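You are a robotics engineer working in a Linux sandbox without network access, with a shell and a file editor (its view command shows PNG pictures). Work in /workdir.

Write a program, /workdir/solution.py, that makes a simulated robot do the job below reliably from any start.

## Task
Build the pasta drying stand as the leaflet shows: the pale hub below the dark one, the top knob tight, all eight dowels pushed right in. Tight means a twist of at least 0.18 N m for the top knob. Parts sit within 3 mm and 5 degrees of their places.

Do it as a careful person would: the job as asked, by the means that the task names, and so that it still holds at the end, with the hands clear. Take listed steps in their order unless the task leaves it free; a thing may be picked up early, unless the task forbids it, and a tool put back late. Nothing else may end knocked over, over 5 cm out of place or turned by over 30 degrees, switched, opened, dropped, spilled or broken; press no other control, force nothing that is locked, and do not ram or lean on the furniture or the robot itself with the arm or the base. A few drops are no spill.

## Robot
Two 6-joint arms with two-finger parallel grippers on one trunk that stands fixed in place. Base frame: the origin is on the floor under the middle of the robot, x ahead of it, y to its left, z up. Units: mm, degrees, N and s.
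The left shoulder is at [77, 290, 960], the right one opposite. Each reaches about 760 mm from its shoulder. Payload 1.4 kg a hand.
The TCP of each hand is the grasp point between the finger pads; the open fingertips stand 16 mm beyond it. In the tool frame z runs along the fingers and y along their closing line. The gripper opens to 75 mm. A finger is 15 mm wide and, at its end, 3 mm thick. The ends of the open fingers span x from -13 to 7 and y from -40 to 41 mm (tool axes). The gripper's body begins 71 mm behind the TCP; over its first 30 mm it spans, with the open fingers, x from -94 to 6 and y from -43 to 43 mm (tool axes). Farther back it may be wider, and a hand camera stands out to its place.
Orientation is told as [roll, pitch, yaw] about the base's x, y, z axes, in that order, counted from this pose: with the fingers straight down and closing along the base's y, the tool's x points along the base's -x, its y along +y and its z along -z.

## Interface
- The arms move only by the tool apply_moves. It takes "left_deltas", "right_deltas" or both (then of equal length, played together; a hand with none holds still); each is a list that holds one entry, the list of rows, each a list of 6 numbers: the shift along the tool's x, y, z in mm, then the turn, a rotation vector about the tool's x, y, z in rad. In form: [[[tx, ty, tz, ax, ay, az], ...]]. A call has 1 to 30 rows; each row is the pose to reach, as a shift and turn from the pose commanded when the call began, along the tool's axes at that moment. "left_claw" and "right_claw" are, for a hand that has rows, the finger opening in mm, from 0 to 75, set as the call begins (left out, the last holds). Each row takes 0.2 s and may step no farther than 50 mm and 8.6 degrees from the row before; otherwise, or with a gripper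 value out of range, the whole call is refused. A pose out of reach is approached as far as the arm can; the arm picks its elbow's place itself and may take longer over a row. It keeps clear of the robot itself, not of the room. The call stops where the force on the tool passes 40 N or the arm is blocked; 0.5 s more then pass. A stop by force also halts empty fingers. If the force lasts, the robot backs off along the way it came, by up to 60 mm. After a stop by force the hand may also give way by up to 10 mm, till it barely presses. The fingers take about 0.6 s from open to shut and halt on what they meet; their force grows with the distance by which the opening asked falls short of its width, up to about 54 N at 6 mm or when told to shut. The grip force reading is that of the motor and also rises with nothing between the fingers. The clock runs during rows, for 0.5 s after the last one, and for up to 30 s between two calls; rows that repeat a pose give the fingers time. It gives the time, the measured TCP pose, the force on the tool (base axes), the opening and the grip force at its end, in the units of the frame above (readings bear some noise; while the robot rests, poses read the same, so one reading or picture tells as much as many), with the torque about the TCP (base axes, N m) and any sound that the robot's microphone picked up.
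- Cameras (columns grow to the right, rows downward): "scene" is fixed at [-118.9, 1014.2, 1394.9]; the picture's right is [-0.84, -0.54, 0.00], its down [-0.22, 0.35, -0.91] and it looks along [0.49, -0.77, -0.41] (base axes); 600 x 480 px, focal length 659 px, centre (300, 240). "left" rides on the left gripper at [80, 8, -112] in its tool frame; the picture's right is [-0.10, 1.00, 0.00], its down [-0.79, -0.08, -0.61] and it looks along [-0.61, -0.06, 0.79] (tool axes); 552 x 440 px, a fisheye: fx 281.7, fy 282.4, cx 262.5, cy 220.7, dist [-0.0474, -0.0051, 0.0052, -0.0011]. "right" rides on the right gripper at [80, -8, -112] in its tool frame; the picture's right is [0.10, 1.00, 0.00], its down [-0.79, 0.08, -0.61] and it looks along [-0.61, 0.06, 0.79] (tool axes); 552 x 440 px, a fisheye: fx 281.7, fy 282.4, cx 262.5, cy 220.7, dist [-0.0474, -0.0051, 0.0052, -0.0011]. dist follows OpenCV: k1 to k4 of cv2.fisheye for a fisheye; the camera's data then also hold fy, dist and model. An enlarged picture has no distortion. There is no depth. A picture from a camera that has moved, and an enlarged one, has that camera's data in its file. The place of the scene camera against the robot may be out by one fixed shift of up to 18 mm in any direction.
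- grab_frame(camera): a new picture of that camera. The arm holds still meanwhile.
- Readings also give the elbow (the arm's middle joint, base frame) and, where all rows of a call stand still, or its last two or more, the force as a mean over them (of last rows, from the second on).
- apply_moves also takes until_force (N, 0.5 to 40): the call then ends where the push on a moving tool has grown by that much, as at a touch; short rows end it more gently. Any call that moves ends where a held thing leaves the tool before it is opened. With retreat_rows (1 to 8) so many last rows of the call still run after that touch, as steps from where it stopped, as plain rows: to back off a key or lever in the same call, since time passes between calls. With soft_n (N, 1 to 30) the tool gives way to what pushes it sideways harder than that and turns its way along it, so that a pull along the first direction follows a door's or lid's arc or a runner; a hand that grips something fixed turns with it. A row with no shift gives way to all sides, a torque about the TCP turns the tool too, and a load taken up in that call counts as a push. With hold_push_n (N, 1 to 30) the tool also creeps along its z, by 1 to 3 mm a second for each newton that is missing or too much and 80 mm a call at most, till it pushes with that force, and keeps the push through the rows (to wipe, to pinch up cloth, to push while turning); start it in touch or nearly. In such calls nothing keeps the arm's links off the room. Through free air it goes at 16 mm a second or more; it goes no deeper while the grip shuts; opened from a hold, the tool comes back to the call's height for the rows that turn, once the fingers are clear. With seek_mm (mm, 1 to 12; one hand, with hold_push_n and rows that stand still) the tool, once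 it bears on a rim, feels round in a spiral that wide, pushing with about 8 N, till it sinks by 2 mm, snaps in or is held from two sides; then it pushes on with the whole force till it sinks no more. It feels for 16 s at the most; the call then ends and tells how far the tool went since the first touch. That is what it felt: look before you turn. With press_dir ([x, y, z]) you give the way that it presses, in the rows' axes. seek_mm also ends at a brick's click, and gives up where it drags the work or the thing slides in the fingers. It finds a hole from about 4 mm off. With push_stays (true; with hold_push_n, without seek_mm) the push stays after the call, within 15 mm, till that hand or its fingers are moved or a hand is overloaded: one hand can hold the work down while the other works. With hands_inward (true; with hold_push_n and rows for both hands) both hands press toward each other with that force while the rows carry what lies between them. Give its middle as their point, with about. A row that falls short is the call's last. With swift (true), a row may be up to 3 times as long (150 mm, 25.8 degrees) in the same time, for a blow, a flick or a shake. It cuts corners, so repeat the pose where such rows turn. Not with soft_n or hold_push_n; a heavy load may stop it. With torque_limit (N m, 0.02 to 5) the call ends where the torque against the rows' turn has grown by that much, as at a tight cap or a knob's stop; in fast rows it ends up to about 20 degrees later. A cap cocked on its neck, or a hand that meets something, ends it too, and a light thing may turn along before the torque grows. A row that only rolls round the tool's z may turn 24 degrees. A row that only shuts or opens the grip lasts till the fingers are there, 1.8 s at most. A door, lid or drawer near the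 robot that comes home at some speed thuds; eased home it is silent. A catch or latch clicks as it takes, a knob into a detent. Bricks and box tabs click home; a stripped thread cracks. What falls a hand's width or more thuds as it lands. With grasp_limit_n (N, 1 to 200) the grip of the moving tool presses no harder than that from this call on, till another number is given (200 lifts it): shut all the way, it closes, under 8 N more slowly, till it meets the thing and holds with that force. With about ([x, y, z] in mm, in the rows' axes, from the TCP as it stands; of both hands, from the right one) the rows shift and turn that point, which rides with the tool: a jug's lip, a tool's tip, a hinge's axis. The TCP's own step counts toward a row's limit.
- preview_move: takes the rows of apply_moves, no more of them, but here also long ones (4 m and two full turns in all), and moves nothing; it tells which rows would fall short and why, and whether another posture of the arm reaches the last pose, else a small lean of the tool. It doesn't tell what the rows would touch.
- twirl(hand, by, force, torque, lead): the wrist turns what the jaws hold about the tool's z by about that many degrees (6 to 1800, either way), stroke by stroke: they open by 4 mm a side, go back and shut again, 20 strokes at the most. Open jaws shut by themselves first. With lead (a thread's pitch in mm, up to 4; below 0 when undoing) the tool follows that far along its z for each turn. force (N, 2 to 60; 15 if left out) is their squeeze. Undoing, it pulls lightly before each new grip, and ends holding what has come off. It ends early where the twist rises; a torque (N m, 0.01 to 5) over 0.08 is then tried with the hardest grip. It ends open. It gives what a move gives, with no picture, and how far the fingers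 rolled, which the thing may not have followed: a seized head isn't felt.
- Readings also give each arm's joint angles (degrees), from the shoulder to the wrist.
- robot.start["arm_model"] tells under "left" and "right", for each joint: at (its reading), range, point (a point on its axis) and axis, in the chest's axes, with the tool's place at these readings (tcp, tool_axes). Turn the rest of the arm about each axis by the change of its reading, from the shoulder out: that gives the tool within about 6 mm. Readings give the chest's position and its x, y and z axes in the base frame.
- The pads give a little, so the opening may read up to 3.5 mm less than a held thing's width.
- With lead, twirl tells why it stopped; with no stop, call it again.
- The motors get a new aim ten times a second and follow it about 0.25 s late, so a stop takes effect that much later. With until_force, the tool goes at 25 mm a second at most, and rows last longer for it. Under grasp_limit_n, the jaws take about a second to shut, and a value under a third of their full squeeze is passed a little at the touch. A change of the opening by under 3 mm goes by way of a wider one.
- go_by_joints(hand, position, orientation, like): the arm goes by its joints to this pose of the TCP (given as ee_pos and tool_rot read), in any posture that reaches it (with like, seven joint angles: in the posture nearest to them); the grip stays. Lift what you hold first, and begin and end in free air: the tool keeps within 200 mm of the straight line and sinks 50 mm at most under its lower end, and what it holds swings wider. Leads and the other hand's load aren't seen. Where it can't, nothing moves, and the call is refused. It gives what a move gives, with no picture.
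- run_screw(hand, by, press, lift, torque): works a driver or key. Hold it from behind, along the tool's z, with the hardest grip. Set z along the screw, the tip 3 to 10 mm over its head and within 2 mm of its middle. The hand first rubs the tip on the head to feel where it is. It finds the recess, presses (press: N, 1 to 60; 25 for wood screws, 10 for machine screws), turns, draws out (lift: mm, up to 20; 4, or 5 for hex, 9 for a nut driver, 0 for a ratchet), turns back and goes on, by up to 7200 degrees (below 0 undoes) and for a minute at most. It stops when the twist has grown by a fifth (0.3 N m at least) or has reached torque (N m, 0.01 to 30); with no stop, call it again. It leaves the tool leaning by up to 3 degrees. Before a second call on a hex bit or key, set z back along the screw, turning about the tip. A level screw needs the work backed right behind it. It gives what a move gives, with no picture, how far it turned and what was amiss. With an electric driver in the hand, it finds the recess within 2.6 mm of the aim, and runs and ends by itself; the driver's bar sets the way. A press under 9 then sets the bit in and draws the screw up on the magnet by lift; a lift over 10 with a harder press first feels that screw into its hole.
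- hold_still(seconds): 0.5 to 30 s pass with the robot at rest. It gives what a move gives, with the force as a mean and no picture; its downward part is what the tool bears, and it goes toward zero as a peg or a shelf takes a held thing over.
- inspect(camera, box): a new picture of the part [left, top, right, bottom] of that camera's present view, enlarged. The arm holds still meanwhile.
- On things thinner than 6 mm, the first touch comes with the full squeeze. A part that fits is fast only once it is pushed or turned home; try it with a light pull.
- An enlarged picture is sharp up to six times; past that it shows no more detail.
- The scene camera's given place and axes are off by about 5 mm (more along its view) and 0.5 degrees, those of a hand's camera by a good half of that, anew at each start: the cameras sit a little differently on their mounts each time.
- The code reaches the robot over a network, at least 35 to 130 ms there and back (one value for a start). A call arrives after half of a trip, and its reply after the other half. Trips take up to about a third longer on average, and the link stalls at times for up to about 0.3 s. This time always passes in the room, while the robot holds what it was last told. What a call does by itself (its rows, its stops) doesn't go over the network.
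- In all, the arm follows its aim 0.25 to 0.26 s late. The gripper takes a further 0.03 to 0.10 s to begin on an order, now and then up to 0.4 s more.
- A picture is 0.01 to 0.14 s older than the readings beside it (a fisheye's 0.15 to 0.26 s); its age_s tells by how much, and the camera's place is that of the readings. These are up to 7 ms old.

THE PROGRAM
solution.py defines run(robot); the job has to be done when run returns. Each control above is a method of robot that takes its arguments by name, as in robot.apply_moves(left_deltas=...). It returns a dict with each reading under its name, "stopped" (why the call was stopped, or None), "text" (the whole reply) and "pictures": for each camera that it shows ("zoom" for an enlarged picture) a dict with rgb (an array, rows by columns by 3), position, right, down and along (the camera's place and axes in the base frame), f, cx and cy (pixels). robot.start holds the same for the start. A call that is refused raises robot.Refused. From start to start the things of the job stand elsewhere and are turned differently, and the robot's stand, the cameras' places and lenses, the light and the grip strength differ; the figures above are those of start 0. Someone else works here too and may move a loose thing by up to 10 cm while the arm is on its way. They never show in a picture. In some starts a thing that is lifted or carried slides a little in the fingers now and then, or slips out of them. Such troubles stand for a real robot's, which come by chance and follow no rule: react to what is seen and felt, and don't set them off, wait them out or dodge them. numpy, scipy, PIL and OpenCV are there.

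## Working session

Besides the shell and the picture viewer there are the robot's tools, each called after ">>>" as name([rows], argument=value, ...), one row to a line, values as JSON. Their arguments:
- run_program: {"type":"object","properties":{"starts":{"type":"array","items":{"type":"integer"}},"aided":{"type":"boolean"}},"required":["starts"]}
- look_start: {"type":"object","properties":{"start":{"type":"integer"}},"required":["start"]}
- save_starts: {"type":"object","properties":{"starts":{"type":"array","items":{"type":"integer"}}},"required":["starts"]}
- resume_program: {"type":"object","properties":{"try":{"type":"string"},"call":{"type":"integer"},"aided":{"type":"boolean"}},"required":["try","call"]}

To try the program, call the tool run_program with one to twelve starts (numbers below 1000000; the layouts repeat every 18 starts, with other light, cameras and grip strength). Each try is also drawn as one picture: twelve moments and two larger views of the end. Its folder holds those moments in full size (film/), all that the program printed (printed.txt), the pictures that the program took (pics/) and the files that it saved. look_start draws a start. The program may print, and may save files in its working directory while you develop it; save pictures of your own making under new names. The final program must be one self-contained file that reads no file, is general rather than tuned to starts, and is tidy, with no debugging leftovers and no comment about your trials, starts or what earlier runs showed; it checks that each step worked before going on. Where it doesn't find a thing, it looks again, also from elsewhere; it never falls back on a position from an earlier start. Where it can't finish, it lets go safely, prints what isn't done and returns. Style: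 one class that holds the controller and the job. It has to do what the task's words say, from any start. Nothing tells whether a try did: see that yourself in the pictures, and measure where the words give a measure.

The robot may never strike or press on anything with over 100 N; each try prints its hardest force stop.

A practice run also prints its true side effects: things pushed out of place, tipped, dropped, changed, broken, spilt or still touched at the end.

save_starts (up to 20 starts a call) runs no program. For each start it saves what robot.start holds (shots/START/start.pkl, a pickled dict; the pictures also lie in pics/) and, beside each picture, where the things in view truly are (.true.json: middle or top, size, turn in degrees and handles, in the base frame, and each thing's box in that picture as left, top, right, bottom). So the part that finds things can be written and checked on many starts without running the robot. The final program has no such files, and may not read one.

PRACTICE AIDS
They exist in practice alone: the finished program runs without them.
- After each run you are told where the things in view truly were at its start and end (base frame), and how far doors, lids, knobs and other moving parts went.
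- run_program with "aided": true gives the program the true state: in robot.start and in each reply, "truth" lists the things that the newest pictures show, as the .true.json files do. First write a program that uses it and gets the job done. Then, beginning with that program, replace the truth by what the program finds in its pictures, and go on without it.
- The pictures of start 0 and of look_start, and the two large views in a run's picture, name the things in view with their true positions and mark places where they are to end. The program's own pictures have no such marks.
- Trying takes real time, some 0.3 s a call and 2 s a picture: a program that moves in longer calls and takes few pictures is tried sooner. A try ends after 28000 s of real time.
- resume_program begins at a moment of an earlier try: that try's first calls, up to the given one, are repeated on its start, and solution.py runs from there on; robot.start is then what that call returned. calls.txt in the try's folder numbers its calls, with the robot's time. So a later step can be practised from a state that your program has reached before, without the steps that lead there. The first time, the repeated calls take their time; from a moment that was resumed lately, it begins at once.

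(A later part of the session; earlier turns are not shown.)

```bash
cd /workdir && cat src/f_plan.py
```

```text
from e_move import *


def grips(middle, tilts, best_tilt, depths=(6,), headings=range(0, 360, 15), places=(0,), best_place=0,
          rolls=(0,), rise=0):
    """Tool poses in a part's axes round the middle of the pinch, and how little each is liked."""
    tilt, depth, heading, place, roll = grid(tilts, depths, headings, places, rolls)
    pinches = middle @ shift(z=rise * np.abs(roll)) @ rot("x", roll) @ rot("z", heading) @ shift(place)
    cost = np.abs(np.abs(place) - best_place) / 30 + np.abs(tilt - best_tilt) / 20 + (depth - depths[0]) / 5
    return pinches @ pointing(0, tilt) @ shift(z=-depth), cost + np.abs(roll) * (0.02 + rise / 3)


LENGTHWISE, ROLLS = (0, 180), range(-20, 21, 10)
TILTS = (*range(15, 46, 5), *range(60, 136, 15), 0, *range(-135, -44, 15))
BAR_GRIPS = grips(shift(z=1), (-15, 0, 15, 30, 40, 50), 0, (5,), LENGTHWISE,
                  [side * place for side in (1, -1) for place in (36, 48, 62, 80, 100, 118)], 36, ROLLS, 0.4)
FOOT_HOLDS = grips(shift(z=1), range(-10, 51, 10), 0, (5,), LENGTHWISE,
                   [*range(40, 125, 12), *range(-40, -125, -12)])[0]
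GRIPS = {
    "foot": BAR_GRIPS,
    "cross": BAR_GRIPS,
    "post": grips(shift(z=80) @ inv(ON_SIDE) @ shift(z=1), (*range(-30, 1, 5), 15, 30, 45), -15, (5,), LENGTHWISE,
                  range(-25, 66, 10), 15, ROLLS, 0.3),
    "rod": grips(shift(z=50), TILTS, 15, (4, 11)),
    "pale": grips(shift(z=1), TILTS, 35, headings=range(0, 360, 45)),
    "dark": grips(shift(z=1), TILTS, 30, headings=range(0, 360, 45)),
    "spacer": grips(EYE, TILTS, 30, (4,)),
    "disc": grips(shift(z=2.5), TILTS, 30, (13,)),
    "knob": grips(shift(z=23), TILTS, 40, (6, 11)),
    "dowel": grips(inv(ON_SIDE), (0, 16, 24, 32, 40), 32, (7, 10, 14), LENGTHWISE, (-24, -12, 0, -36, 30), 22,
                   range(-40, 41, 5)),
}
USUAL_DOWEL_GRIP = GRIPS["dowel"][0][GRIPS["dowel"][1].argmin()]
# A shut hand with the flank of one finger against a dowel's end.
PRESSING = {hand: shift(z=80) @ rot("y", 100) @ rot("z", -90 * side) @ shift(4, -6.8 * side, -2)
            for hand, side in SIDE.items()}
WIDTHS = {"foot": 44, "cross": 44, "post": 26, "rod": 16, "pale": 56, "dark": 56, "spacer": 31.5, "disc": 47,
          "knob": 34, "dowel": 10}
FINGERTIPS = np.transpose(grid((-3, 6.4), (-1, 1), 16))
HOVER = 45.0
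Choice = namedtuple("Choice", "cost arm grip index", defaults=[np.inf, None, None, None])

# Where each part goes: the part that takes it, its possible poses there, where it enters and how far it slides in.
SEATS = {
    "cross": ("foot", rot("z", 90) @ turns(180), shift(z=15), 30.0),
    "post": ("foot", shift(z=15) @ turns(90), shift(z=15), 28.5),
    "rod": ("foot", shift(105, 0, 60.3) @ turns(15), shift(105, 0, 15), 24.7),
    "pale": ("post", shift(z=174) @ turns(90), shift(z=265), 105.0),
    "spacer": ("post", shift(z=208) @ turns(90), shift(z=265), 77.0),
    "dark": ("post", shift(z=242) @ turns(90), shift(z=265), 37.0),
    "disc": ("post", shift(z=261) @ turns(90), shift(z=265), 9.0),
    "knob": ("post", shift(z=266) @ turns(15), shift(z=279.5), 13.5),
}
# The hand's body meets the post's top before the pale hub is down, so the hub slides the rest by itself.
LET_GO_HEIGHT = {"pale": 35.0}
HOLES = {hub: rot("z", phase) @ turns(90) @ shift(28) @ rot("y", 90) for hub, phase in (("pale", 45), ("dark", 0))}
HOLE_DEPTH = 17.0
DROOP = shift(z=-5) @ rot("y", 3.7) @ shift(z=5.6)  # of a dowel that is let go, in the frame of its hole's mouth
HOLD_HEADING = 8.0
KNOB_TURNS = (24.0, -21.0)  # back until the knob drops onto its stud, then on until the thread takes


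class Planner(Motion):

    # ------------------------------------------------------------ choosing grips and poses

    def opening(self, thing):
        """How wide the fingers stand to take a thing; narrower after trouble, for the sake of tight places."""
        return min(WIDTHS[thing.name] + 22 - 4 * np.clip(self.tries - 1, 0, 3), 75)

    def rate(self, arm, tools, width, ignore, least=1.0, sway=0.0):
        """A cost for each row of tool poses; infinite if one of them is out of reach or touches something.

        `sway` is how far the hand may stray toward the robot."""
        q = arm.joints_for(tools)
        room, cost = leeway(q).min(-1), np.full(tools.shape[:-3], np.inf)
        ok = (room > 2.5) & (carry(tools, FINGERTIPS * [1, width / 2 + 2, 1])[..., 2].min((-1, -2)) > TABLE - 0.5)
        if ok.any():
            gap = self.clearance(arm, q[ok], width, ignore=ignore, floor=TABLE - 8).min(-1)
            camera = SHAPES["trunk"].distance(carry(tools[ok], CAMERA_BALL[:3])).min(-1) - CAMERA_BALL[3]
            gap = np.minimum(gap, camera - sway)
            cost[ok] = np.where(gap > least, 6 / room[ok] + 4 / np.maximum(gap, 0.5), np.inf)
        return cost

    def picks(self, arm, thing):
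        """The best grips by which an arm can lift a thing, with their costs."""
        if arm.held is thing:
            return inv(thing.local)[None], np.zeros(1)
        tools, cost = GRIPS[thing.name]
        lifted = shift(z=np.array([0, 20, HOVER])) @ (thing.world @ tools)[:, None]
        cost = cost + self.rate(arm, lifted, self.opening(thing), (thing, self.other(arm)))
        best = np.argsort(cost)[:min(np.isfinite(cost).sum(), 100)]
        return tools[best], cost[best]

    def transfers(self, thing, ways, liking=0.0):
        """The choices, best first, for taking a thing through one of some rows of poses. The last stands for none."""
        choices = []
        for arm in [arm for arm in self.arms if arm.held is thing] or self.arms:
            tools, cost = self.picks(arm, thing)
            if len(tools) and len(ways):
                across, width = max(SIDE[arm.name] * thing.world[1, 3] - 100, 0), WIDTHS[thing.name] + 14
                cost = cost[:, None] + 3 * arm.dead_ends + across / 80 + liking
                cost = cost + self.rate(arm, ways @ tools[:, None, None], width, (thing, self.other(arm)), sway=12)
                choices += [Choice(cost[i, j], arm, tools[i], j)
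                            for j, i in enumerate(cost.argmin(0)) if cost[i, j] < np.inf]
        return sorted(choices, key=lambda choice: choice.cost) + [Choice()]

    def fitting(self, thing):
        """The best choice for taking a part into its seat."""
        host, seats, _, depth = SEATS[thing.name]
        ways = shift(z=np.array([LET_GO_HEIGHT.get(thing.name, 0), depth, depth + 35]))
        if thing.name == "knob":
            ways = np.vstack([shift(z=depth - 8) @ rot("z", KNOB_TURNS), ways[1:]])
        if thing.name == "post":  # the hand has to back off it
            ways = np.vstack([ways, [shift(-45, 0, 15)]])
        return self.transfers(thing, self.one(host).world @ seats[:, None] @ ways)[0]

    def settings_down(self, thing, places, liking=0.0):
        """The choices, best first, for taking a thing to one of some places on the table."""
        return self.transfers(thing, shift(z=np.array([0, HOVER])) @ places[:, None], liking)

    def room(self, shape, places, bodies):
        """How far a shape keeps from each of some bodies at each of some places."""
        centres, radii = carry(places, shape.balls[:, :3]), shape.balls[:, 3]
        return np.array([(body.shape.distance(carry(inv(body.world), centres)) - radii).min(-1) for body in bodies])

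    def loose_things(self, *but):
        return [thing for thing in self.things if thing.parent is None and thing.name not in ("block", "dowel", *but)]

    def standing_things(self):
        """What must not be moved."""
        return self.fixtures + [thing for thing in self.things if thing.chain()[-1].name in ("block", "dowel")]

    def choose_site(self):
        """A pose for the foot bar at which both arms can work on the stand and turn it round."""
        foot, loose = self.one("foot"), self.loose_things("foot")
        x, y, yaw = grid(np.arange(280, 521, 15), np.arange(-210, 211, 15), np.arange(0, 180, 15))
        sites = np.vstack([foot.world[None], shift(x, y, TABLE + 15) @ rot("z", yaw)])
        middle = sites[:, :3, 3]
        near, far = (np.linalg.norm((middle - arm.root[:3, 3])[:, :2], axis=1) for arm in (self.turner, self.feeder))
        free = np.min([body.shape.distance(carry(inv(body.world), middle)) for body in self.standing_things()], 0)
        inside = -self.table.distance(middle)
        ok = (near < 515) & (far < 580) & (free > 140) & (inside > 95)
        cost = (np.abs(near - 395) / 60) ** 2 + (np.abs(far - 450) / 90) ** 2 + np.maximum(175 - free, 0) / 15
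        cost += np.maximum(135 - inside, 0) / 20 + 0.6 * (np.arange(len(sites)) > 0)
        sites, cost = sites[ok], cost[ok]
        across = self.room(SHAPES["cross"], sites @ rot("z", 90), loose)
        across[loose.index(self.one("cross"))] = 99
        gaps = np.minimum(self.room(SHAPES["foot"], sites, loose), across)
        cost += np.where(gaps < 16, 3.5, np.maximum(45 - gaps, 0) / 25).sum(0)
        best = np.inf, None
        for i in np.argsort(cost)[:12]:
            in_way = [thing for thing, gap in zip(loose, gaps[:, i]) if gap < 16]
            for site in sites[i] @ turns(180):
                if cost[i] < best[0] - 0.5:
                    best = min(best, (cost[i] + self.rehearse(site, in_way), site), key=lambda choice: choice[0])
        self.note("site", best[0], best[1] if best[1] is None else twist(best[1])[[0, 1, 5]] / spread(1, 1)[[0, 1, 5]])
        if best[1] is None:
            raise GiveUp("there is no room for the stand")
        return best[1]

    def rehearse(self, site, gone):
        """How much more than usual the first steps would cost with the foot bar at a site and some things gone."""
        saved, things, foot = self.belief.save(), self.things, self.one("foot")
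        self.things = [thing for thing in things if thing not in gone or thing.name in ("cross", "post")]
        costs = [0 if max(apart(foot.world, site)) < 1 else self.settings_down(foot, site[None])[0].cost]
        foot.local = site
        for name, (host, seats, _, _) in SEATS.items():
            thing = next(thing for thing in things if thing.name == name)
            if host == "foot":
                costs.append(0 if thing in gone else self.fitting(thing).cost)
            self.things = list({*self.things, thing})
            thing.parent, thing.local = self.one(host), seats[0]
        if leeway(q := self.turner.joints_for(self.knob_hold(self.turner))) > 0:
            self.belief.follow(self.turner, forward(self.turner.name, q), q)
        for turn in (-8, 8):
            foot.local = site @ rot("z", turn)
            costs.append(self.foot_hold(self.feeder, 8)[0])
        self.belief.load(saved)
        self.things = things
        return np.clip(np.array(costs) - 2, 0, [4, 3, 4, 20, 5, 5]).sum()

    def spare_places(self, thing):
        """Free places on the table, off the stand's site and within easy reach, and how little each is liked."""
        others = [body for body in self.things + self.fixtures if body is not thing]
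        others += [Body("foot", self.site), Body("cross", self.site @ rot("z", 90))]
        x, y = grid(np.arange(270, 561, 20), np.arange(-480, 481, 20))
        reach = np.min([np.hypot(x - arm.root[0, 3], y - arm.root[1, 3]) for arm in self.arms], 0)
        rests = [LYING[thing.name]] if thing.name in LYING else []
        if thing.name != "cross" and thing.name in FALLEN and (not rests or thing.world[2, 2] < 0.7):
            rests = rests + FALLEN[thing.name][:1]
        found = []
        for rest, yaw in itertools.product(rests, turns(30)):
            places = shift(x, y, TABLE) @ yaw @ rest.pose
            if abs(rest.pose[2, 2]) < 0.5:  # on its side, it is to lie rolled as it does now
                roll = np.degrees(np.arctan2(thing.world[2, 1], -thing.world[2, 0]))
                places = places @ rot("z", 90 * round(roll / 90) if thing.name in ("post", *HOLES) else roll)
            mm, degrees = apart(thing.world, places)
            gap = np.minimum(self.room(thing.shape, places, others).min(0),
                             10 - self.table.distance(carry(places, thing.shape.balls[:, :3])).max(-1))
            cost = np.abs(reach - 380) / 80 + mm / 250 + degrees / 200
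            cost += np.where(gap > 22, np.maximum(75 - gap, 0) / 15, np.inf)
            for band in np.array_split(np.argsort(y, kind="stable"), 7):
                best = band[cost[band].argmin()]
                found += [(places[best], cost[best])] if cost[best] < np.inf else []
        if not found:
            raise Blocked(f"there is no room for the {thing.name}")
        return map(np.array, zip(*found))

    def handy_places(self, thing, use):
        """Spare places for a thing, liked the better the less `use` says that it costs to take it on from there."""
        (places, liking), saved = self.spare_places(thing), self.belief.save()
        useful = np.full(len(places), np.inf)
        for choice in self.settings_down(thing, places, liking)[:-1][:24]:
            thing.parent, thing.local, self.left.held, self.right.held = None, places[choice.index], None, None
            useful[choice.index] = min(use(thing), 12)
            self.belief.load(saved)
        return places, liking + useful

    def lookouts(self, arm, points, shun, other_at):
        """Joint angles, best first, from which an arm sees points well, if possible not along the direction `shun`."""
        target = points.mean(0)
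        yaw, tilt, roll, side, back = grid(range(-135, 136, 15), range(0, 91, 15), (-30, 0, 30), (0, 30),
                                           (110, 150, 210))
        q = inverse(arm.name, shift(*target) @ pointing(yaw, tilt, roll) @ shift(-side - 15, 0, -back))
        q = q[leeway(q) > 6]
        q = q[self.clearance(arm, q, 75) > 28]
        q = q[self.clearance(arm, q, 75, ignore=self.things, other_at=other_at) > 24]
        eyes = carry(arm.true_pose(q), arm.camera.local[:3, 3])
        cost = np.linalg.norm(eyes - target, axis=1) / 100 + np.abs(q - arm.joints) @ LEVERS / 1500
        cost += np.abs(angle(eyes - target, UP) - 55) / 30 + 3 * np.abs(unit(eyes - target) @ unit(shun))
        for body in self.blockers():
            if arm not in body.chain() and len(eyes):
                back = inv(body.world)
                for point in carry(back, points):
                    cost += 4 / len(points) * body.shape.hides(carry(back, eyes), point)
        return q[np.argsort(cost)]

    def foot_hold(self, arm, least):
        """The cost, bar and grip by which an arm best holds the stand's foot."""
        bars = [self.one("foot"), self.one("cross")]
        tools = np.vstack([bar.world @ FOOT_HOLDS for bar in bars])
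        cost = self.rate(arm, tools[:, None] @ shift(z=np.array([0, -20, -45])), 68, bars, least)
        bar, grip = divmod(cost.argmin(), len(FOOT_HOLDS))
        return cost.min(), bars[bar], FOOT_HOLDS[grip]

    def round_knob(self, arm, headings, tilt):
        """Tool poses that pinch the knob on the stand, at headings counted from the way from the arm's shoulder."""
        x, y, z = self.one("knob").world[:3, 3]
        ahead = np.degrees(np.arctan2(y - arm.root[1, 3], x - arm.root[0, 3]))
        return shift(x, y, z + 23) @ pointing(ahead + np.asarray(headings, float), tilt) @ shift(z=-6)

    def knob_stroke(self, arm):
        """The tilt, and the first and the last heading, of the widest clockwise stroke that an arm has on the knob."""
        headings, strokes = np.arange(0, 51, 5), []
        for tilt in self.knob_tilt(arm) + np.array([2, 8, -4]):
            tools = self.round_knob(arm, np.array([headings, -headings]), tilt)[..., None, :, :]
            free = np.isfinite(self.rate(arm, tools, 50, self.riders(self.one("post"))))
            free &= leeway(arm.joints_for(tools))[..., 0] > 4
            first, last = 5 * (free.cumprod(1).sum(1) - 1)
            strokes.append((tilt, first, -last))
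        tilt, first, last = max(strokes, key=lambda stroke: stroke[1] - stroke[2])
        if first - last < 20:
            raise Blocked("no room to turn the knob")
        return tilt, first, last

    def dowels_in(self, hub):
        return [dowel for dowel in self.named("dowel") if dowel.parent is hub]

    def dowel_seat(self, hole, tool):
        """The cost and the seat in a hole, a hub and a number, that suit a grip on a dowel best."""
        arm, holder, (hub, number) = self.feeder, self.turner, hole
        seats, flip = HOLES[hub.name][number] @ shift(z=80 - HOLE_DEPTH) @ turns(10), rot("x", 180 * (tool[2, 2] > 0))
        tools = hub.world @ seats[:, None] @ shift(z=np.array([0, 20, 48])) @ flip @ tool
        cost = self.rate(arm, tools, 20, [holder, *self.dowels_in(hub)], 4)
        cost += np.abs(np.degrees(np.arcsin(tools[:, 0, 2, 1]))) / 60 + 9 * (tools[:, 0, 2, 2] > 0)
        ok = np.isfinite(cost)
        if ok.any():
            holding = holder.joints_for(self.knob_hold(holder))
            gap = self.clearance(arm, arm.joints_for(tools[ok, 0]), 20, ignore=self.things, other_at=holding)
            cost[ok] += np.where(gap > 14, (40 - gap) / 20, np.inf)
        return cost.min(), seats[cost.argmin()] @ flip

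    def turn_costs(self, holes, tool, angles):
        """What the handiest of some holes would cost for a grip, with the stand turned clockwise by each angle."""
        foot, costs = self.one("foot"), []
        place = foot.local
        for turn in angles:
            foot.local = place @ rot("z", -turn)
            costs.append(min(self.dowel_seat(hole, tool)[0] for hole in holes))
        foot.local = place
        return np.array(costs)

    def knob_tilt(self, arm):
        """The farther off the stand, the more the hand leans to reach its top."""
        return np.interp(np.hypot(*(self.one("foot").world - arm.root)[:2, 3]), (450, 560), (36, 58))

    def knob_hold(self, arm):
        """The tool pose in which an arm holds the stand steady by its knob."""
        return self.round_knob(arm, HOLD_HEADING * SIDE[arm.name], self.knob_tilt(arm))
```

```bash
cd /workdir && cat src/g_fit.py
```

```text
from f_plan import *


class Mating:
    """A held part on its way into its seat on a host.

    Places are told in the frame of the mouth, where the part enters: z leads out of it."""

    def __init__(self, arm, thing, host, seat, mouth, depth):
        self.arm, self.thing, self.host, self.seat, self.mouth, self.depth = arm, thing, host, seat, mouth, depth
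        self.tip = inv(seat) @ shift(*(-depth * mouth[:3, 2])) @ mouth
        self.rest = mouth @ DROOP @ inv(mouth) @ seat if thing.name == "dowel" else seat
        self.brace = None  # the joint angles at which the other arm holds the stand
        self.touch = None  # the tool's pose on a part that it pushes without holding it

    @property
    def frame(self):
        return self.host.world @ self.mouth

    @property
    def tip_in_hand(self):
        return (self.thing.local if self.touch is None else inv(self.touch)) @ self.tip

    def tools(self, states):
        """Tool poses that put the part's tip at states: shifts in mm and turns in degrees."""
        return self.frame @ untwist(states * spread(1, 1)) @ inv(self.tip_in_hand)

    def state(self):
        return twist(inv(self.frame) @ self.thing.world @ self.tip) / spread(1, 1)

    def resting(self):
        """The state of the part at rest in its seat."""
        return twist(inv(self.mouth) @ self.rest @ self.tip) / spread(1, 1)

    def astray(self):
        return self.state() - self.resting()

    def surroundings(self, radius, heights):
        radius *= 1.5 if self.thing.name == "cross" else 1.0
        return carry(self.frame, np.vstack([np.c_[polygon(radius, 4), np.full(4, z)] for z in heights]))

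    def scene(self):
        """The points round which the cameras are to look."""
        if self.thing.name == "dowel":
            return self.surroundings(35, (-25, 50)) if self.arm.held else self.surroundings(18, (-35, 150))
        sunk = min(self.state()[2], 0) if self.host.name == "post" else 0
        return self.surroundings(35, (sunk - 25, max(sunk + 50, 10)))


def placed(side=(0, 0), height=0.0, lean=(0, 0), turn=0.0):
    """The state of a part that leans by some degrees toward x and y."""
    return np.array([*side, height, -lean[1], lean[0], turn], float)


# The drag by which a part finds its seat: how far short of it the part starts, the way it is dragged, how it leans and
# how far the host may go along. The side that hangs low dips into the opening and stops the drag at the right place.
DRAGS = {
    "cross": ((6, 0), (1, 0), (3, 0), 2),
    "post": ((3.5, 3.5), (1, 1), (5.5, 5.5), 0),
    "rod": ((1.6, 1.6), (0.7, 0.7), (8, 8), 0),
    **dict.fromkeys(("pale", "spacer", "dark", "disc"), ((2.8, 2.8), (1, 1), (-5.5, -5.5), 20)),
}
# Rows and places of a search on a rim. They are wide, since the arm bends and the post leans before anything slides.
DOWEL_SEARCH = [(2, placed(carry(rot("z", 60 * k), [2.5 + 0.33 * k, 0, 0])[:2])) for k in range(13)] + [(4, placed())]
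KNOB_SEARCH = [(rows, placed((side, 0), turn=share * KNOB_TURNS[0]))
               for rows, side, share in ((7, 0, 0.5), (5, 15, 0.5), (10, -15, 1), (5, 0, 1), (3, 0, 1))]
REST, PUSH = 0 * UP, -2.5 * UP


class Fitter(Planner):

    # ------------------------------------------------------------ taking and leaving things

    def survey(self, names, near=None, least=0):
        """Looks from one place after another until the named parts are known."""
        places = [(arm, arm.outlook(*outlook)) for outlook in OUTLOOKS for arm in self.arms if not arm.gripping]
        if near is not None:
            places.sort(key=lambda place: np.hypot(*(forward(place[0].name, place[1])[:2, 3] + [40, 0] - near[:2])))
        for count, (arm, q) in enumerate(places):
            if count >= least and not any(map(self.lacking, names)):
                break
            if self.clearance(arm, q, 75, ignore=self.things) < 25 and not self.other(arm).gripping:
                self.park(self.other(arm))
            if self.clearance(arm, q, 75) > 20 and self.try_travel(arm, q, 75):
                view = self.look_around(arm, names)
                if count < least:
                    self.chart(view)

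    def find(self, name):
        if self.lacking(name):
            self.survey([name, "block"] if name == "rod" else [name], self.last_seen.get(name))
        if not self.named(name):
            raise Blocked(f"the {name} is not to be found")
        return self.one(name)

    @staticmethod
    def fills(arm, thing):
        """Whether the fingers stand as they would with a thing between them."""
        return -4.5 < arm.width - WIDTHS[thing.name] < 10

    def examine(self, arm, thing):
        """Looks closely at a thing that lies under a hand, and finds out anew how it is turned if its holes are off."""
        if thing not in self.observe([arm], self.extent(thing), [thing], arm.fingers):
            self.belief.loosen(thing, spread(2, 3))
            if thing not in self.observe([arm], self.extent(thing), [thing], arm.fingers):
                self.forget(thing.chain()[-1])
                raise Blocked(f"the {thing.name} is not where it was")
        sighting = next(s for s in self.sightings if s.body is thing)
        if (sighting.kind == 2).sum() > 12 and sighting.share(2) < 0.55 and thing.parent is None:
            saved, results = self.belief.save(), []
            for turn in LYING[thing.name].variants:
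                self.belief.reset(thing, None, thing.local @ turn, spread(1, (0.5, 0.5, 8)))
                for seen in self.belief.fit([(sighting.view, thing)], self.blockers(), (3, 2, 1.3, 1)):
                    results.append((seen.share() + seen.share(2), self.belief.save()))
                self.belief.load(saved)
            self.belief.load(max(results, key=lambda result: result[0], default=(0, saved))[1])
            self.note("turn checked", [round(r[0], 2) for r in results])

    def pick(self, arm, thing, grip):
        if not self.other(arm).gripping:
            self.park(self.other(arm))
        planned = thing.world
        self.travel(arm, arm.joints_for(shift(z=HOVER) @ planned @ grip), self.opening(thing))
        self.loosen_on_table(thing.chain()[-1], 2, 2)
        self.look_around(arm)
        if thing in self.things:
            self.examine(arm, thing)
        if thing not in self.things or np.greater(apart(planned @ grip, thing.world @ grip), (20, 12)).any():
            raise Blocked(f"the {thing.name} lies otherwise than it did")
        self.slide(arm, shift(z=8) @ thing.world @ grip)
        self.settle(arm, shift(z=8) @ thing.world @ grip, within=2.5, rounds=1)
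        self.examine(arm, thing)
        self.settle(arm, thing.world @ grip, within=1.3)
        self.note("pick error", thing.name, twist(inv(thing.world @ grip) @ arm.world) / spread(1, 1))
        self.grip(arm, 0)
        if not self.fills(arm, thing):
            self.loosen_on_table(thing.chain()[-1], 8, 8)
            raise Blocked(f"the {thing.name} is not between the fingers")
        for rails in [fixture for fixture in self.fixtures if fixture.parent is thing]:
            rails.local, rails.parent = rails.world, None
        self.belief.hang(thing, arm)
        arm.held = thing
        if thing.name in (*BARS, "post"):  # the pads turn it square to themselves
            width = thing.local[:3, 1] * np.sign(thing.local[1, 1])
            thing.local = untwist(np.r_[0, 0, 0, np.cross(width, [0, 1, 0])]) @ thing.local
            thing.local[1, 3] = 0.0
        self.slide(arm, shift(z=HOVER) @ arm.world)
        self.check_hold(arm)
        self.note("held error", twist(inv(grip) @ inv(thing.local)) / spread(1, 1))

    def check_hold(self, arm):
        """Finds out how a thing sits in the hand."""
        thing = arm.held
        for doubt in (spread(1.5, 2), spread(5, 9)):
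            if not self.fills(arm, thing):
                raise Blocked(f"the {thing.name} has slipped out")
            self.belief.loosen(thing, doubt, inv(thing.local))
            if thing in self.observe([arm], self.extent(thing), [thing], arm.fingers):
                return

    def let_go(self, arm, pushing=False):
        width = np.clip(arm.width + 18, 44, 75) if arm.gripping else None
        if not pushing:
            self.relax(arm)
        arm.held = None
        self.play(arm, [arm.command if pushing else self.aims(arm, arm.joints)] * 2, width)

    def move(self, thing, places, liking=0.0):
        """Carries a thing to the best of some places on the table."""
        _, arm, grip, index = self.settings_down(thing, places, liking)[0]
        if arm is None:
            raise Blocked(f"the {thing.name} cannot be moved")
        if arm.held is not thing:
            self.pick(arm, thing, grip)
            better = self.settings_down(thing, places, liking)[0]
            index = better.index if better.arm else index
        place = places[index]
        self.travel(arm, arm.joints_for(shift(z=HOVER) @ place @ inv(thing.local)))
        self.check_hold(arm)
        self.look_around(arm)
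        if self.room(thing.shape, place, [other for other in self.things if other is not thing]).min() < 4:
            raise Blocked(f"the place for the {thing.name} is taken")
        tools = shift(z=np.array([6, 3, 0, -2, -2, -2, -2])) @ place @ inv(thing.local)
        self.slide(arm, tools[0])
        self.settle(arm, tools[0], within=2.5, rounds=1)
        self.press(arm, tools, np.linspace(REST, PUSH, len(tools)), carry(thing.local, thing.shape.middle()), 0.9)
        self.let_go(arm)
        self.belief.reset(thing, None, place, np.zeros(6))
        self.loosen_on_table(thing, 4, 3, abs(place[2, 2]) < 0.5 and thing.name != "post")
        self.withdraw(arm)
        self.examine(arm, thing)

    def put_aside(self, thing, use=None):
        self.note("put aside", thing.name)
        self.move(thing, *(self.handy_places(thing, use) if use else self.spare_places(thing)))

    def make_room(self, name, place, *but):
        """Puts aside the loose parts that lie where a part is to go."""
        for _ in range(3):
            loose = self.loose_things("foot", *but)
            gaps = self.room(SHAPES[name], place, loose)
            if gaps.min() < 10:
                self.put_aside(loose[gaps.argmin()])

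    # ------------------------------------------------------------ fitting one part into another

    def loosen_stand(self, doubt):
        foot, post = self.one("foot"), self.one("post")
        self.belief.loosen(foot, spread((3 * doubt, 3 * doubt, 0.1), (0.1, 0.1, 1.5 * doubt)))
        if post and post.parent is foot:
            self.belief.loosen(post, spread(0.1, (0.9, 0.9, 0.5)))

    def see(self, m, touched=True):
        """Looks at a mating, with ever wider doubts until it is made out, and gives its state."""
        for doubt in (1.0 * touched, 3, 8):
            if m.arm.held and not self.fills(m.arm, m.thing):
                raise Blocked(f"the {m.thing.name} has slipped out")
            if doubt:
                self.belief.loosen(m.thing, doubt * spread(0.7, 1.2), inv(m.thing.local) if m.arm.held else m.tip)
                self.loosen_stand(doubt)
            met = self.observe(self.arms, m.scene(), [m.thing, m.host], self.riders(self.one("foot")))
            if m.thing.name == "dowel" and m.thing in met and not m.arm.held:
                self.gauge(m.thing)
            self.note("SEEN", m.state(), self.belief.doubt(m.thing, m.host, m.tip).round(1), "foot", self.one("foot").world[:2, 3].round(1))
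            host_checked = doubt or any(m.host in body.chain() for body in met - {m.thing})
            if m.thing in met and host_checked and self.belief.doubt(m.thing, m.host, m.tip)[:3].max() < 2:
                return m.state()
        self.look_around(self.other(m.arm))
        raise Blocked(f"the {m.thing.name} cannot be made out")

    def present(self, m):
        """Brings a held part before its seat, and the other hand's camera to where it sees both."""
        helper = self.other(m.arm)
        if not helper.gripping:
            self.park(helper)
        self.travel(m.arm, m.arm.joints_for(m.tools(placed(height=32))))
        if not helper.gripping:
            points, end = m.surroundings(22, (2, 12)), LET_GO_HEIGHT.get(m.thing.name, 0) - m.depth
            angles = np.linspace(*KNOB_TURNS, 4) if m.thing.name == "knob" else [0]
            sweep = m.arm.joints_for(m.tools(np.array([placed(height=end, turn=turn) for turn in angles])))
            lookouts = self.lookouts(helper, points, m.arm.camera.world[:3, 3] - points.mean(0), sweep)
            if not any(self.try_travel(helper, q, 75) for q in lookouts[self.tries:][:30:6]):
                raise Blocked(f"the seat of the {m.thing.name} cannot be seen")
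        self.see(m)

    def push(self, m, start, *stages, shake=0.9):
        """Leads a mating from a start (state, force) through stages (rows, state, force)."""
        keys = np.array([np.r_[state, force] for *_, state, force in (start, *stages)])
        times = np.cumsum([0] + [rows for rows, *_ in stages])
        rows = np.transpose([np.interp(np.arange(1, times[-1] + 1), times, key) for key in keys.T])
        forces, counter = rows[:, 6:] @ m.frame[:3, :3].T, None
        if m.brace is not None:
            share = (m.frame[2, 3] - TABLE) / (self.one("knob").world[2, 3] + 23 - TABLE)
            counter = self.aims(self.other(m.arm), np.tile(m.brace, (len(rows), 1)), -share * forces - 4 * UP)
        self.press(m.arm, m.tools(rows[:, :6]), forces, m.tip_in_hand[:3, 3], shake, counter)
        self.note("felt", m.state())
        return m.state()

    def drag(self, m, level, side, way, lean, play):
        """Sets the leaning part down beside its seat and drags it until it is caught, then rights it."""
        aim = placed(side, level - 1.5, lean)
        state = self.push(m, (placed(side, m.state()[2], lean), REST), (4, aim, REST), (3, aim, PUSH), (3, aim, PUSH))
        sunk = min(state[2], level) - 2.5
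        while state[2] > sunk and state[:2] @ way < (2 + play) * way @ way and (aim - state)[:2] @ unit(way) < 9:
            state = self.push(m, (aim, PUSH), (4, (aim := aim + placed(3 * way)), PUSH), (1, aim, PUSH))
        along = np.r_[0.8 * unit(way) * (state[2] > sunk), 0]
        upright, firm = placed(state[:2] * (not play or state[2] > sunk), state[2] - 2), along + 1.8 * PUSH
        state = self.push(m, (placed(state[:2], state[2], lean), PUSH + along), (8, upright, firm), (1, upright, firm))
        if state[2] > sunk - 2:
            twisted = [(rows, upright + placed(turn=turn), firm) for rows, turn in ((3, 2.5), (6, -2.5), (3, 0))]
            self.push(m, (upright, firm), *twisted)

    def drag_ways(self, m):
        """The ways to mirror a part's drag that the arm can follow, the easiest first."""
        ways, (short, _, lean, _) = np.array([[1, 1], [-1, 1], [1, -1], [-1, -1]]), DRAGS[m.thing.name]
        q = m.arm.joints_for(m.tools(np.array([placed(-way * short, 0, way * lean) for way in ways])))
        room = np.minimum(leeway(q), 12)
        q, ways, room = q[room > 2], ways[room > 2], room[room > 2]
        gap = self.clearance(m.arm, q, m.arm.width) if len(q) else 0
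        return ways[np.argsort(-room - np.minimum(gap, 10), kind="stable")]

    def enter(self, m, mirror):
        """Lets a part find the mouth of its seat by dragging, and tells whether it has."""
        short, way, lean, play = DRAGS[m.thing.name]
        side, way, lean = -mirror * short, mirror * way, mirror * lean
        if m.host.name == "post":
            self.slide(m.arm, m.tools(placed(height=19)))
            self.settle(m.arm, m.tools(placed(height=18)), m.tip_in_hand, 1.5, 2)
            self.see(m, False)
            self.slide(m.arm, m.tools(placed(height=8)), 5)
        self.slide(m.arm, m.tools(placed(side, 7, lean)), 10)
        self.see(m, False)
        self.settle(m.arm, m.tools(placed(side, 4, lean)), m.tip_in_hand, 1.5, 2)
        self.drag(m, 0, side, way, lean, play)
        state = self.see(m)
        for _ in range(4 * (m.thing.name == "cross")):  # half way down, one of the two notches has yet to take its bar
            if -18 < state[2] < -3:
                axis = np.eye(2)[np.abs(state[:2]).argmax()]
                off = state[:2] @ axis
                way = -np.sign(off) * axis
                self.drag(m, -15, -way * max(abs(off), 2.5), way, way * [3, -3], abs(off) + 3)
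                state = self.see(m)
        return state[2] < (-18 if m.thing.name == "cross" else -3)

    def aim(self, m):
        """Brings a part's tip straight before the mouth."""
        self.slide(m.arm, m.tools(placed(height=8)))
        self.see(m, False)
        for _ in range(3):
            self.settle(m.arm, m.tools(placed(height=4)), m.tip_in_hand, 0.9)
            if np.hypot(*self.see(m, False)[:2]) < 1.1:
                break

    def land(self, m, search):
        """Sets an aimed part's tip against the mouth. If it stays on the rim, it is rubbed round through a search."""
        start, aim = placed(height=m.state()[2]), placed(height=-1.5)
        state = self.push(m, (start, REST), (3, aim, REST), (3, aim, PUSH), (3, aim, PUSH), shake=1.1)
        if state[2] > -3:
            state = self.push(m, (aim, PUSH), *[(rows, aim + place, PUSH) for rows, place in search], shake=1.1)
        return state

    def push_home(self, m):
        """Leads an entered part all the way in, and tells whether it got there."""
        short = LET_GO_HEIGHT.get(m.thing.name, 0)
        end = placed(height=short - m.depth)
        for shake in (0.9, 1.5):
            if m.host.name == "post":
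                yaw = np.degrees(np.arctan2(m.host.local[1, 0], m.host.local[0, 0]))
                self.belief.reset(m.host, m.host.parent, shift(z=15) @ rot("z", yaw), spread(0.2, 0.8))
            height, near = m.state()[2], end + placed(height=3)
            for _ in range(4):
                if height > end[2] + 5:
                    height = self.push(m, (placed(height=height), PUSH), (int((height - end[2]) / 7) + 3, near, PUSH),
                                       (2, near, PUSH), shake=shake)[2]
            if not short:
                firm, last = (1.3 * PUSH, 0.5 * PUSH) if m.thing.name == "dowel" else (3 * PUSH, REST)
                self.push(m, (end, PUSH), (3, end, firm), (3, end, firm), (3, end, last), shake=shake)
            if self.see(m)[2] < end[2] + (12 if short else 3.5 if m.thing.name == "dowel" else 2.5):
                return True
        return False

    def back_out(self, m):
        """Draws a part out of its seat again."""
        state, clear = m.state(), 20 if m.host.name == "post" else 10
        out = placed(state[:2], clear)
        self.push(m, (state, REST), (int(abs(clear - state[2]) / 4) + 3, out, REST), (2, out, REST))

    def sits(self, m):
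        """Whether a part that has been let go sits in its seat. It rides on its host from now on."""
        self.belief.reset(m.thing, m.host, m.rest, spread(1, 1))
        self.see(m)
        off = m.astray()
        self.note("SITS", off)
        if np.hypot(*off[:2]) > 2.6 or off[2] > (1.6 if m.thing.name == "dowel" else 2.6) or np.hypot(*off[3:5]) > 4.5:
            return False
        self.belief.tell(m.thing, m.host, m.rest, spread((2, 2, 0.5) if m.thing.name == "dowel" else 0.4, 1.5))
        return True

    def push_again(self, m, grip):
        """Takes hold of a part that sticks out of its seat, and pushes it home."""
        self.slide(m.arm, m.thing.world @ grip)
        self.settle(m.arm, m.thing.world @ grip, within=1.5)
        self.grip(m.arm, 0)
        if not self.fills(m.arm, m.thing):
            raise Blocked(f"the {m.thing.name} is not between the fingers")
        self.belief.hang(m.thing, m.arm)
        m.arm.held = m.thing
        if not self.push_home(m):
            raise Blocked(f"the {m.thing.name} does not go home")

    def leave(self, m):
        """Lets go of a part that is home, and pushes it in anew if it does not stay there."""
        grip = inv(m.thing.local)
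        for _ in range(3):
            self.let_go(m.arm, pushing=m.thing.name == "dowel")
            self.belief.reset(m.thing, m.host, m.rest, spread(1, 1))
            if m.brace is not None:
                self.relax(self.other(m.arm))
            self.withdraw(m.arm)
            if self.sits(m):
                return
            self.push_again(m, grip)
        raise Blocked(f"the {m.thing.name} does not stay in its seat")
```

```bash
cd /workdir && cat src/h_job.py
```

```text
from g_fit import *

RUNNING_TWIST, FINAL_TWIST = 0.25, 0.45
ATTEMPTS = 8


class Job(Fitter):

    # ------------------------------------------------------------ the knob

    def reach_knob(self, arm, heading, tilt):
        """Puts the open fingers round the knob on the stand."""
        tool = self.round_knob(arm, heading, tilt)
        if apart(arm.world, tool)[0] > 20:
            self.travel(arm, arm.joints_for(tool @ shift(z=-45)), 56)
            self.see_stand(arm)
            self.slide(arm, self.round_knob(arm, heading, tilt))
        else:
            headings = np.linspace(self.knob_heading(arm), heading, 20)
            self.follow(arm, np.vstack([arm.world[None], self.round_knob(arm, headings[1:], tilt)]), 40, claw=52)

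    def knob_heading(self, arm):
        now, ahead = arm.world[:2, 2], self.round_knob(arm, 0, 45)[:2, 2]
        return np.degrees(np.arctan2(ahead[0] * now[1] - ahead[1] * now[0], ahead @ now))

    def pinch_knob(self, arm, force):
        self.grip(arm, 0, force)
        if not self.fills(arm, self.one("knob")):
            raise Blocked("the knob is not between the fingers")

    def stroke(self, arm, tilt, first, last, limit, pace=40):
        """Grips the knob anew and turns it clockwise. Gives the degrees turned, and whether the twist ended it."""
        self.reach_knob(arm, first, tilt)
        self.pinch_knob(arm, 100 * limit + 5)
        start, stopped = self.knob_heading(arm), False
        try:
            self.follow(arm, self.round_knob(arm, np.linspace(first, last, 20), tilt), pace, torque_limit=limit)
        except Blocked as reason:
            if not (stopped := "torque" in str(reason)):
                raise
        self.note("stroke", round(start - self.knob_heading(arm)), stopped, self.reply[arm.name + "_wrist_torque"])
        return start - self.knob_heading(arm), stopped

    def see_stand(self, arm, doubt=1.0):
        """Looks at the stand's top with one camera."""
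        knob, stand = self.one("knob"), self.riders(self.one("foot"))
        for dowel in set(self.named("dowel")) & set(stand):
            self.belief.loosen(dowel, spread((0.7, 0.7, 0.3), (0.6, 0.6, 0)))
        for doubt in (doubt, 4, 10):
            self.loosen_stand(doubt)
            met = self.observe([arm], self.extent(knob, self.one("dark")), [knob], stand)
            self.note("stand", twist(self.one("foot").world)[[0, 1, 5]] / spread(1, 1)[[0, 1, 5]], "knob", knob.local[:3, 3])
            if len(met) > 1:
                return met
        raise Blocked("the stand cannot be made out")

    def knob_gap(self, arm):
        """How far the knob stands above the disc."""
        knob = self.one("knob")
        for _ in range(2):
            self.belief.loosen(knob, spread((0.1, 0.1, 1), 0.2))
            if knob in self.see_stand(arm):
                break
        return (inv(self.one("disc").world) @ knob.world)[2, 3] - 5

    def hold_foot(self, arm):
        """Grips a bar of the foot, so that the stand does not turn with the knob."""
        cost, bar, grip = self.foot_hold(arm, 6 / (1 + self.tries))
        if np.isinf(cost):
            raise Blocked("the foot cannot be held")
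        self.travel(arm, arm.joints_for(bar.world @ grip @ shift(z=-45)), 68)
        planned = bar.world
        self.loosen_stand(2)
        self.look_around(arm)
        seen = bar in self.observe([arm], self.extent(bar), [bar], self.riders(self.one("foot"))) or self.tries > 3
        if not seen or np.greater(apart(planned, bar.world), (20, 10)).any():
            raise Blocked("the stand is not where it was")
        self.slide(arm, bar.world @ grip)
        self.settle(arm, bar.world @ grip, within=2, rounds=2)
        self.grip(arm, 0)
        if not self.fills(arm, bar):
            raise Blocked("the foot is not between the fingers")

    def on_stud(self, m):
        state = self.see(m)
        return state[2] < -4.5 and np.hypot(*state[:2]) < 4

    def leave_knob(self, m):
        """Lets go of the knob if it is on its stud, and tells whether it is."""
        if not self.on_stud(m):
            return False
        self.let_go(m.arm)
        self.belief.hang(m.thing, m.host)
        return True

    def start_thread(self, m):
        """Sets the knob on the stud, turns it back until it drops, and then on until the thread has taken."""
        for _ in range(3):
            self.aim(m)
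            if self.land(m, KNOB_SEARCH)[2] < -3 and self.on_stud(m):
                start, end = (placed(height=m.state()[2], turn=turn) for turn in (m.state()[5], KNOB_TURNS[1]))
                self.follow(m.arm, m.tools(np.linspace(start, end, 10)), 30, PUSH)
                if self.leave_knob(m):
                    return
            self.back_out(m)
            self.see(m)
        raise Blocked("the knob does not go onto the stud")

    def tighten(self):
        """Runs the knob down to the disc and turns it tight, while the other hand holds the foot."""
        knob, arm, holder = self.one("knob"), self.turner, self.feeder
        self.park(holder)
        tilt, first, last = self.knob_stroke(arm)
        self.reach_knob(arm, 0, tilt)
        self.hold_foot(holder)
        tilt, first, last = self.knob_stroke(arm)
        gap, idle = self.knob_gap(arm), 0
        while idle < 3:
            for _ in range(6):
                turned, stopped = self.stroke(arm, tilt, first, last, RUNNING_TWIST + 0.05 * idle)
                knob.local = knob.local @ shift(z=-turned / 360)
                if stopped:
                    break
            self.reach_knob(arm, first, tilt)
            gap, before = self.knob_gap(arm), gap
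            self.note("gap", gap)
            if stopped and gap < 0.7 and self.stroke(arm, tilt, first, first - 40, FINAL_TWIST, 10)[1]:
                self.tight = True
                self.let_go(arm)
                self.let_go(holder)
                self.withdraw(holder)
                return
            idle = idle + 1 if gap > before - 0.2 else 0
        raise Blocked("the knob does not get tight")

    # ------------------------------------------------------------ the dowels

    def hole_of(self, dowel):
        return dowel.parent, angle(HOLES[dowel.parent.name][:, :3, 3], dowel.local[:3, 3]).argmin()

    def empty_holes(self, hub):
        return [(hub, number) for number in range(4) if (hub, number) not in map(self.hole_of, self.dowels_in(hub))]

    def face_hole(self, holes, tool):
        """Turns the stand by its knob until one of some holes suits a grip on a dowel, and holds it there."""
        arm, holder, foot, angles = self.feeder, self.turner, self.one("foot"), np.arange(0, 360, 15)
        for _ in range(12):
            costs = self.turn_costs(holes, tool, angles) + 0.5 * (angles > 0) + angles / 400
            self.note("face", np.array(costs))
            if not np.isfinite(costs).any():
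                break
            if not (turn := angles[np.argmin(costs)]):
                if not holder.gripping:
                    self.reach_knob(holder, HOLD_HEADING * SIDE[holder.name], self.knob_tilt(holder))
                    self.settle(holder, self.knob_hold(holder), within=1.5, rounds=2)
                    self.pinch_knob(holder, 40)
                return
            self.park(arm)
            tilt, first, last = self.knob_stroke(holder)
            last = max(last, 0 - turn)
            turned, _ = self.stroke(holder, tilt, min(first, last + turn), last, FINAL_TWIST, 25)
            foot.local = foot.local @ rot("z", -turned)
            self.reach_knob(holder, HOLD_HEADING * SIDE[holder.name], self.knob_tilt(holder))
            self.see_stand(holder, 3)
        raise Blocked("the hole for a dowel cannot be reached")

    def dowel_grip(self, dowel):
        """The cost and the grip by which a dowel is best taken."""
        tools, cost = self.picks(self.feeder, dowel)
        return (cost[0], tools[0]) if len(tools) else (np.inf, None)

    def take_dowel(self):
        """Takes the handiest dowel; first of all one that has fallen near the stand, while it can still be reached."""
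        if self.lacking("dowel") and (self.tries or not self.dowels_in(None)):
            self.survey(["dowel"], self.last_seen.get("dowel"))
        choices = []
        for dowel in self.dowels_in(None):
            (cost, grip), fallen = self.dowel_grip(dowel), dowel.world[2, 3] < TABLE + 12
            choices.append((cost + apart(self.feeder.root, dowel.world)[0] / 40 - 20 * fallen, dowel, grip))
        if not choices:
            raise Blocked("a dowel is not to be found")
        _, dowel, grip = min(choices, key=lambda choice: choice[0])
        if grip is None:
            self.let_go(self.turner)
            self.put_aside(dowel, lambda dowel: self.dowel_grip(dowel)[0])
            raise Blocked("a dowel lay out of reach")
        self.pick(self.feeder, dowel, grip)

    def dowel_mating(self, dowels, tool):
        """Sets the stand ready for a grip to reach one of some holes, each of which is given with its dowel."""
        if not self.turner.gripping or np.isinf(self.turn_costs(dowels, tool, [0])[0]):
            self.face_hole(dowels, tool)
        hub, number = hole = min(dowels, key=lambda hole: self.dowel_seat(hole, tool)[0])
        seat = self.dowel_seat(hole, tool)[1]
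        self.mating = Mating(self.feeder, dowels[hole], hub, seat, HOLES[hub.name][number], HOLE_DEPTH)
        self.mating.brace = self.turner.joints
        return self.mating

    def add_dowel(self, hub):
        arm, holes = self.feeder, self.empty_holes(hub)
        if not holes:
            return
        if not arm.held:
            self.face_hole(holes, USUAL_DOWEL_GRIP)
            self.take_dowel()
        self.present(m := self.dowel_mating(dict.fromkeys(holes, arm.held), inv(arm.held.local)))
        for _ in range(3):
            self.aim(m)
            aim = placed(height=self.land(m, DOWEL_SEARCH)[2])
            deeper = aim - placed(height=5)
            if self.push(m, (aim, PUSH), (4, deeper, PUSH), (3, deeper, PUSH))[2] < -6 and self.push_home(m):
                return self.leave(m)
            self.back_out(m)
            self.see(m)
        raise Blocked("the dowel does not go in")

    def unpressed(self):
        dowels = [dowel for name in HOLES for dowel in self.dowels_in(self.one(name))]
        return {self.hole_of(dowel): dowel for dowel in dowels if dowel not in self.pressed}

    def press_dowel(self):
        """Presses the handiest of the dowels that wait for it right in, by its end. One that is gone is forgotten."""
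        arm, touch, off = self.feeder, PRESSING[self.feeder.name], placed(height=8)
        if arm.width > 5:
            self.park(arm)
            self.grip(arm, 2)
        self.face_hole(self.unpressed(), touch)
        m = self.dowel_mating(self.unpressed(), touch)
        m.touch, rest, level = touch, m.resting(), placed(height=-HOLE_DEPTH)
        self.belief.reset(m.thing, m.host, m.rest, spread(1, 1))
        self.travel(arm, arm.joints_for(m.tools(rest + 3 * off)))
        try:
            self.see(m)
        except Blocked:
            if self.tries < 2:
                raise
            return self.forget(m.thing)
        self.note("PRESS", m.host.name, m.astray(), m.thing.world[:3, 3].round())
        for _ in range(2):
            self.slide(arm, m.tools(before := m.state() + off))
            self.settle(arm, m.tools(before), within=2, rounds=1)
            self.push(m, (before, REST), (4, rest, PUSH), (4, level, PUSH), (3, level, 1.3 * PUSH), (4, rest, PUSH),
                      (2, rest, REST), (4, rest + 2.5 * off, REST))
            self.relax(self.turner)
            if (home := self.sits(m)) or self.tries > 2:
                self.pressed[m.thing] = home
                return
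        raise Blocked("a dowel does not stay right in")

    # ------------------------------------------------------------ the steps of the leaflet

    def first_look(self):
        """Learns how the cameras sit on the hands, and where everything lies."""
        for arm in self.arms:
            self.travel(arm, arm.outlook(*OUTLOOKS[0]), 75)
            self.wide_view(arm)
            view = self.close_view(arm, self.extent(*arm.fingers)[:16])
            self.belief.fit([(view, finger) for finger in arm.fingers], arm.parts, (5, 4, 3, 2, 1.3, 1))
        self.survey(NAMES, least=8)
        self.finish_chart()

    def lay_foot(self):
        """Moves the drilled foot bar to where the stand is to be built."""
        for name in NAMES:
            self.find(name)
        self.feeder, self.turner = sorted(self.arms, key=lambda arm: apart(arm.root, self.one("dowel").world)[0])
        if self.site is None:
            self.site = self.choose_site()
        if np.greater(apart(self.one("foot").world, self.site), (8, 6)).any():
            self.make_room("foot", self.site)
            if self.settings_down(self.one("foot"), self.site[None])[0].cost > (50 if self.holder_of("foot") else 5):
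                self.put_aside(self.one("foot"), lambda foot: self.settings_down(foot, self.site[None])[0].cost)
            self.move(self.one("foot"), self.site[None])
        self.site = self.one("foot").world

    def holder_of(self, name):
        return next((arm for arm in self.arms if arm.held and arm.held.name == name), None)

    def fit(self, name):
        """Puts a part into its seat."""
        host, seats, mouth, depth = SEATS[name]
        if self.find(name).parent is self.find(host):
            return
        thing, self.site = self.one(name), self.one("foot").world
        if name == "cross" and not self.holder_of(name):
            self.make_room(name, self.site @ seats[0], name)
        for limit in (4.5 if thing.parent is None and name == "cross" else 8, 50, 50):
            self.note("plan", name, self.fitting(thing)[1] and self.fitting(thing)[1].name, self.fitting(thing)[0])
            if self.fitting(thing).cost < limit:
                break
            self.put_aside(thing, lambda thing: self.fitting(thing).cost)
        _, arm, grip, index = self.fitting(thing)
        if arm is None:
            raise Blocked(f"the {name} cannot be taken to its seat")
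        if arm.held is not thing:
            self.pick(arm, thing, grip)
            better = self.fitting(thing)
            index = better.index if better.arm else index
        m = self.mating = Mating(arm, thing, self.one(host), seats[index], mouth, depth)
        self.present(m)
        if name == "knob":
            return self.start_thread(m)
        for mirror in (list(self.drag_ways(m)) * 4)[self.tries % 2:][:3]:
            if self.enter(m, mirror) and self.push_home(m):
                return self.leave(m)
            self.back_out(m)
            self.see(m)
        raise Blocked(f"the {name} does not go in")

    def recover(self):
        """After trouble: frees what is still held from its seat, opens the other hands and takes them off the work."""
        m, self.mating = self.mating, None
        at_seat = m and m.arm.held is m.thing and np.hypot(*m.state()[:2]) < 25 and m.state()[2] < 10
        for arm in sorted(self.arms, key=lambda arm: arm.held is None):
            thing = arm.held
            if thing and self.fills(arm, thing):
                if at_seat and not (thing.name == "knob" and self.leave_knob(m)):
                    self.back_out(m)
                elif self.extent(thing)[:, 2].min() < TABLE + 30:
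                    self.slide(arm, shift(z=HOVER) @ arm.world)
            elif thing:
                self.forget(thing)
                self.let_go(arm)
                self.withdraw(arm)
                if at_seat:
                    self.look_for_fallen(m)
            elif arm.gripping or self.clearance(arm, arm.joints, arm.width) < 15:
                self.let_go(arm)
                self.withdraw(arm, 40 + 60 * min(arm.dead_ends, 3))

    def look_for_fallen(self, m):
        """A part that slipped out at its seat may have fallen into it."""
        usual, most = {"knob": (5.5, 9), "dowel": (0, 8)}.get(m.thing.name, (0, 2.6))  # by which it stands out
        self.things = self.things + [m.thing]
        self.belief.reset(m.thing, m.host, m.rest @ shift(z=usual), spread(1, 1))
        try:
            self.see(m)
            if np.hypot(*m.astray()[:2]) < 2.6 and m.astray()[2] < most:
                return
        except Blocked:
            pass
        self.forget(m.thing)

    def persist(self, step, *arguments):
        """Does a step, and tries it again after trouble."""
        for self.tries in range(ATTEMPTS):
            try:
                if self.tries:
                    self.recover()
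                for arm in self.arms:
                    if arm.held and self.tries in (3, 6):  # a new grip may do better
                        self.put_aside(arm.held)
                step(*arguments)
                self.mating, self.left.dead_ends, self.right.dead_ends = None, 0, 0
                self.note("DONE", step.__name__, *arguments)
                return
            except GiveUp:
                raise
            except Exception as trouble:
                self.setbacks += 1
                print(f"Trouble: {(reason := trouble)}")
                self.note("TROUBLE", trouble)
        raise GiveUp(reason)

    def build(self):
        self.persist(self.first_look)
        self.persist(self.lay_foot)
        for name in SEATS:
            self.persist(self.fit, name)
        self.persist(self.tighten)
        self.add_dowels()

    def add_dowels(self):
        """Fills both hubs. The dowels work loose while the stand is handled, so each is pressed in again at the end."""
        for _ in range(3):
            for hub in map(self.one, HOLES):
                while self.empty_holes(hub):
                    self.persist(self.add_dowel, hub)
            self.pressed = {}
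            while self.unpressed():
                self.persist(self.press_dowel)
            if not self.lacking("dowel"):
                return

    def clear_hands(self):
        """Puts down what is still held, and takes both hands away from the work."""
        self.recover()
        for arm in self.arms:
            if arm.held:
                self.put_aside(arm.held)
        for arm in self.arms:
            self.park(arm)

    def undone(self):
        """What is left of the job."""
        left = [f"the {name} is not fitted" for name, (host, *_) in SEATS.items()
                if not any(thing.parent in self.named(host) for thing in self.named(name))]
        left += [] if self.tight else ["the knob is not tight"]
        for hub in HOLES:
            dowels = [dowel for dowel in self.named("dowel") if dowel.parent in self.named(hub)]
            count = sum(self.pressed.get(dowel, True) for dowel in dowels)
            left += [f"the {hub} hub has only {count} dowels right in"] if count < 4 else []
        return left

    def run(self):
        for task in (self.build, lambda: self.persist(self.clear_hands)):
            try:
                task()
            except GiveUp as reason:
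                print(f"Giving up: {reason}.")
        print("Not done: " + "; ".join(self.undone()) + "." if self.undone() else "The stand is built.")
```

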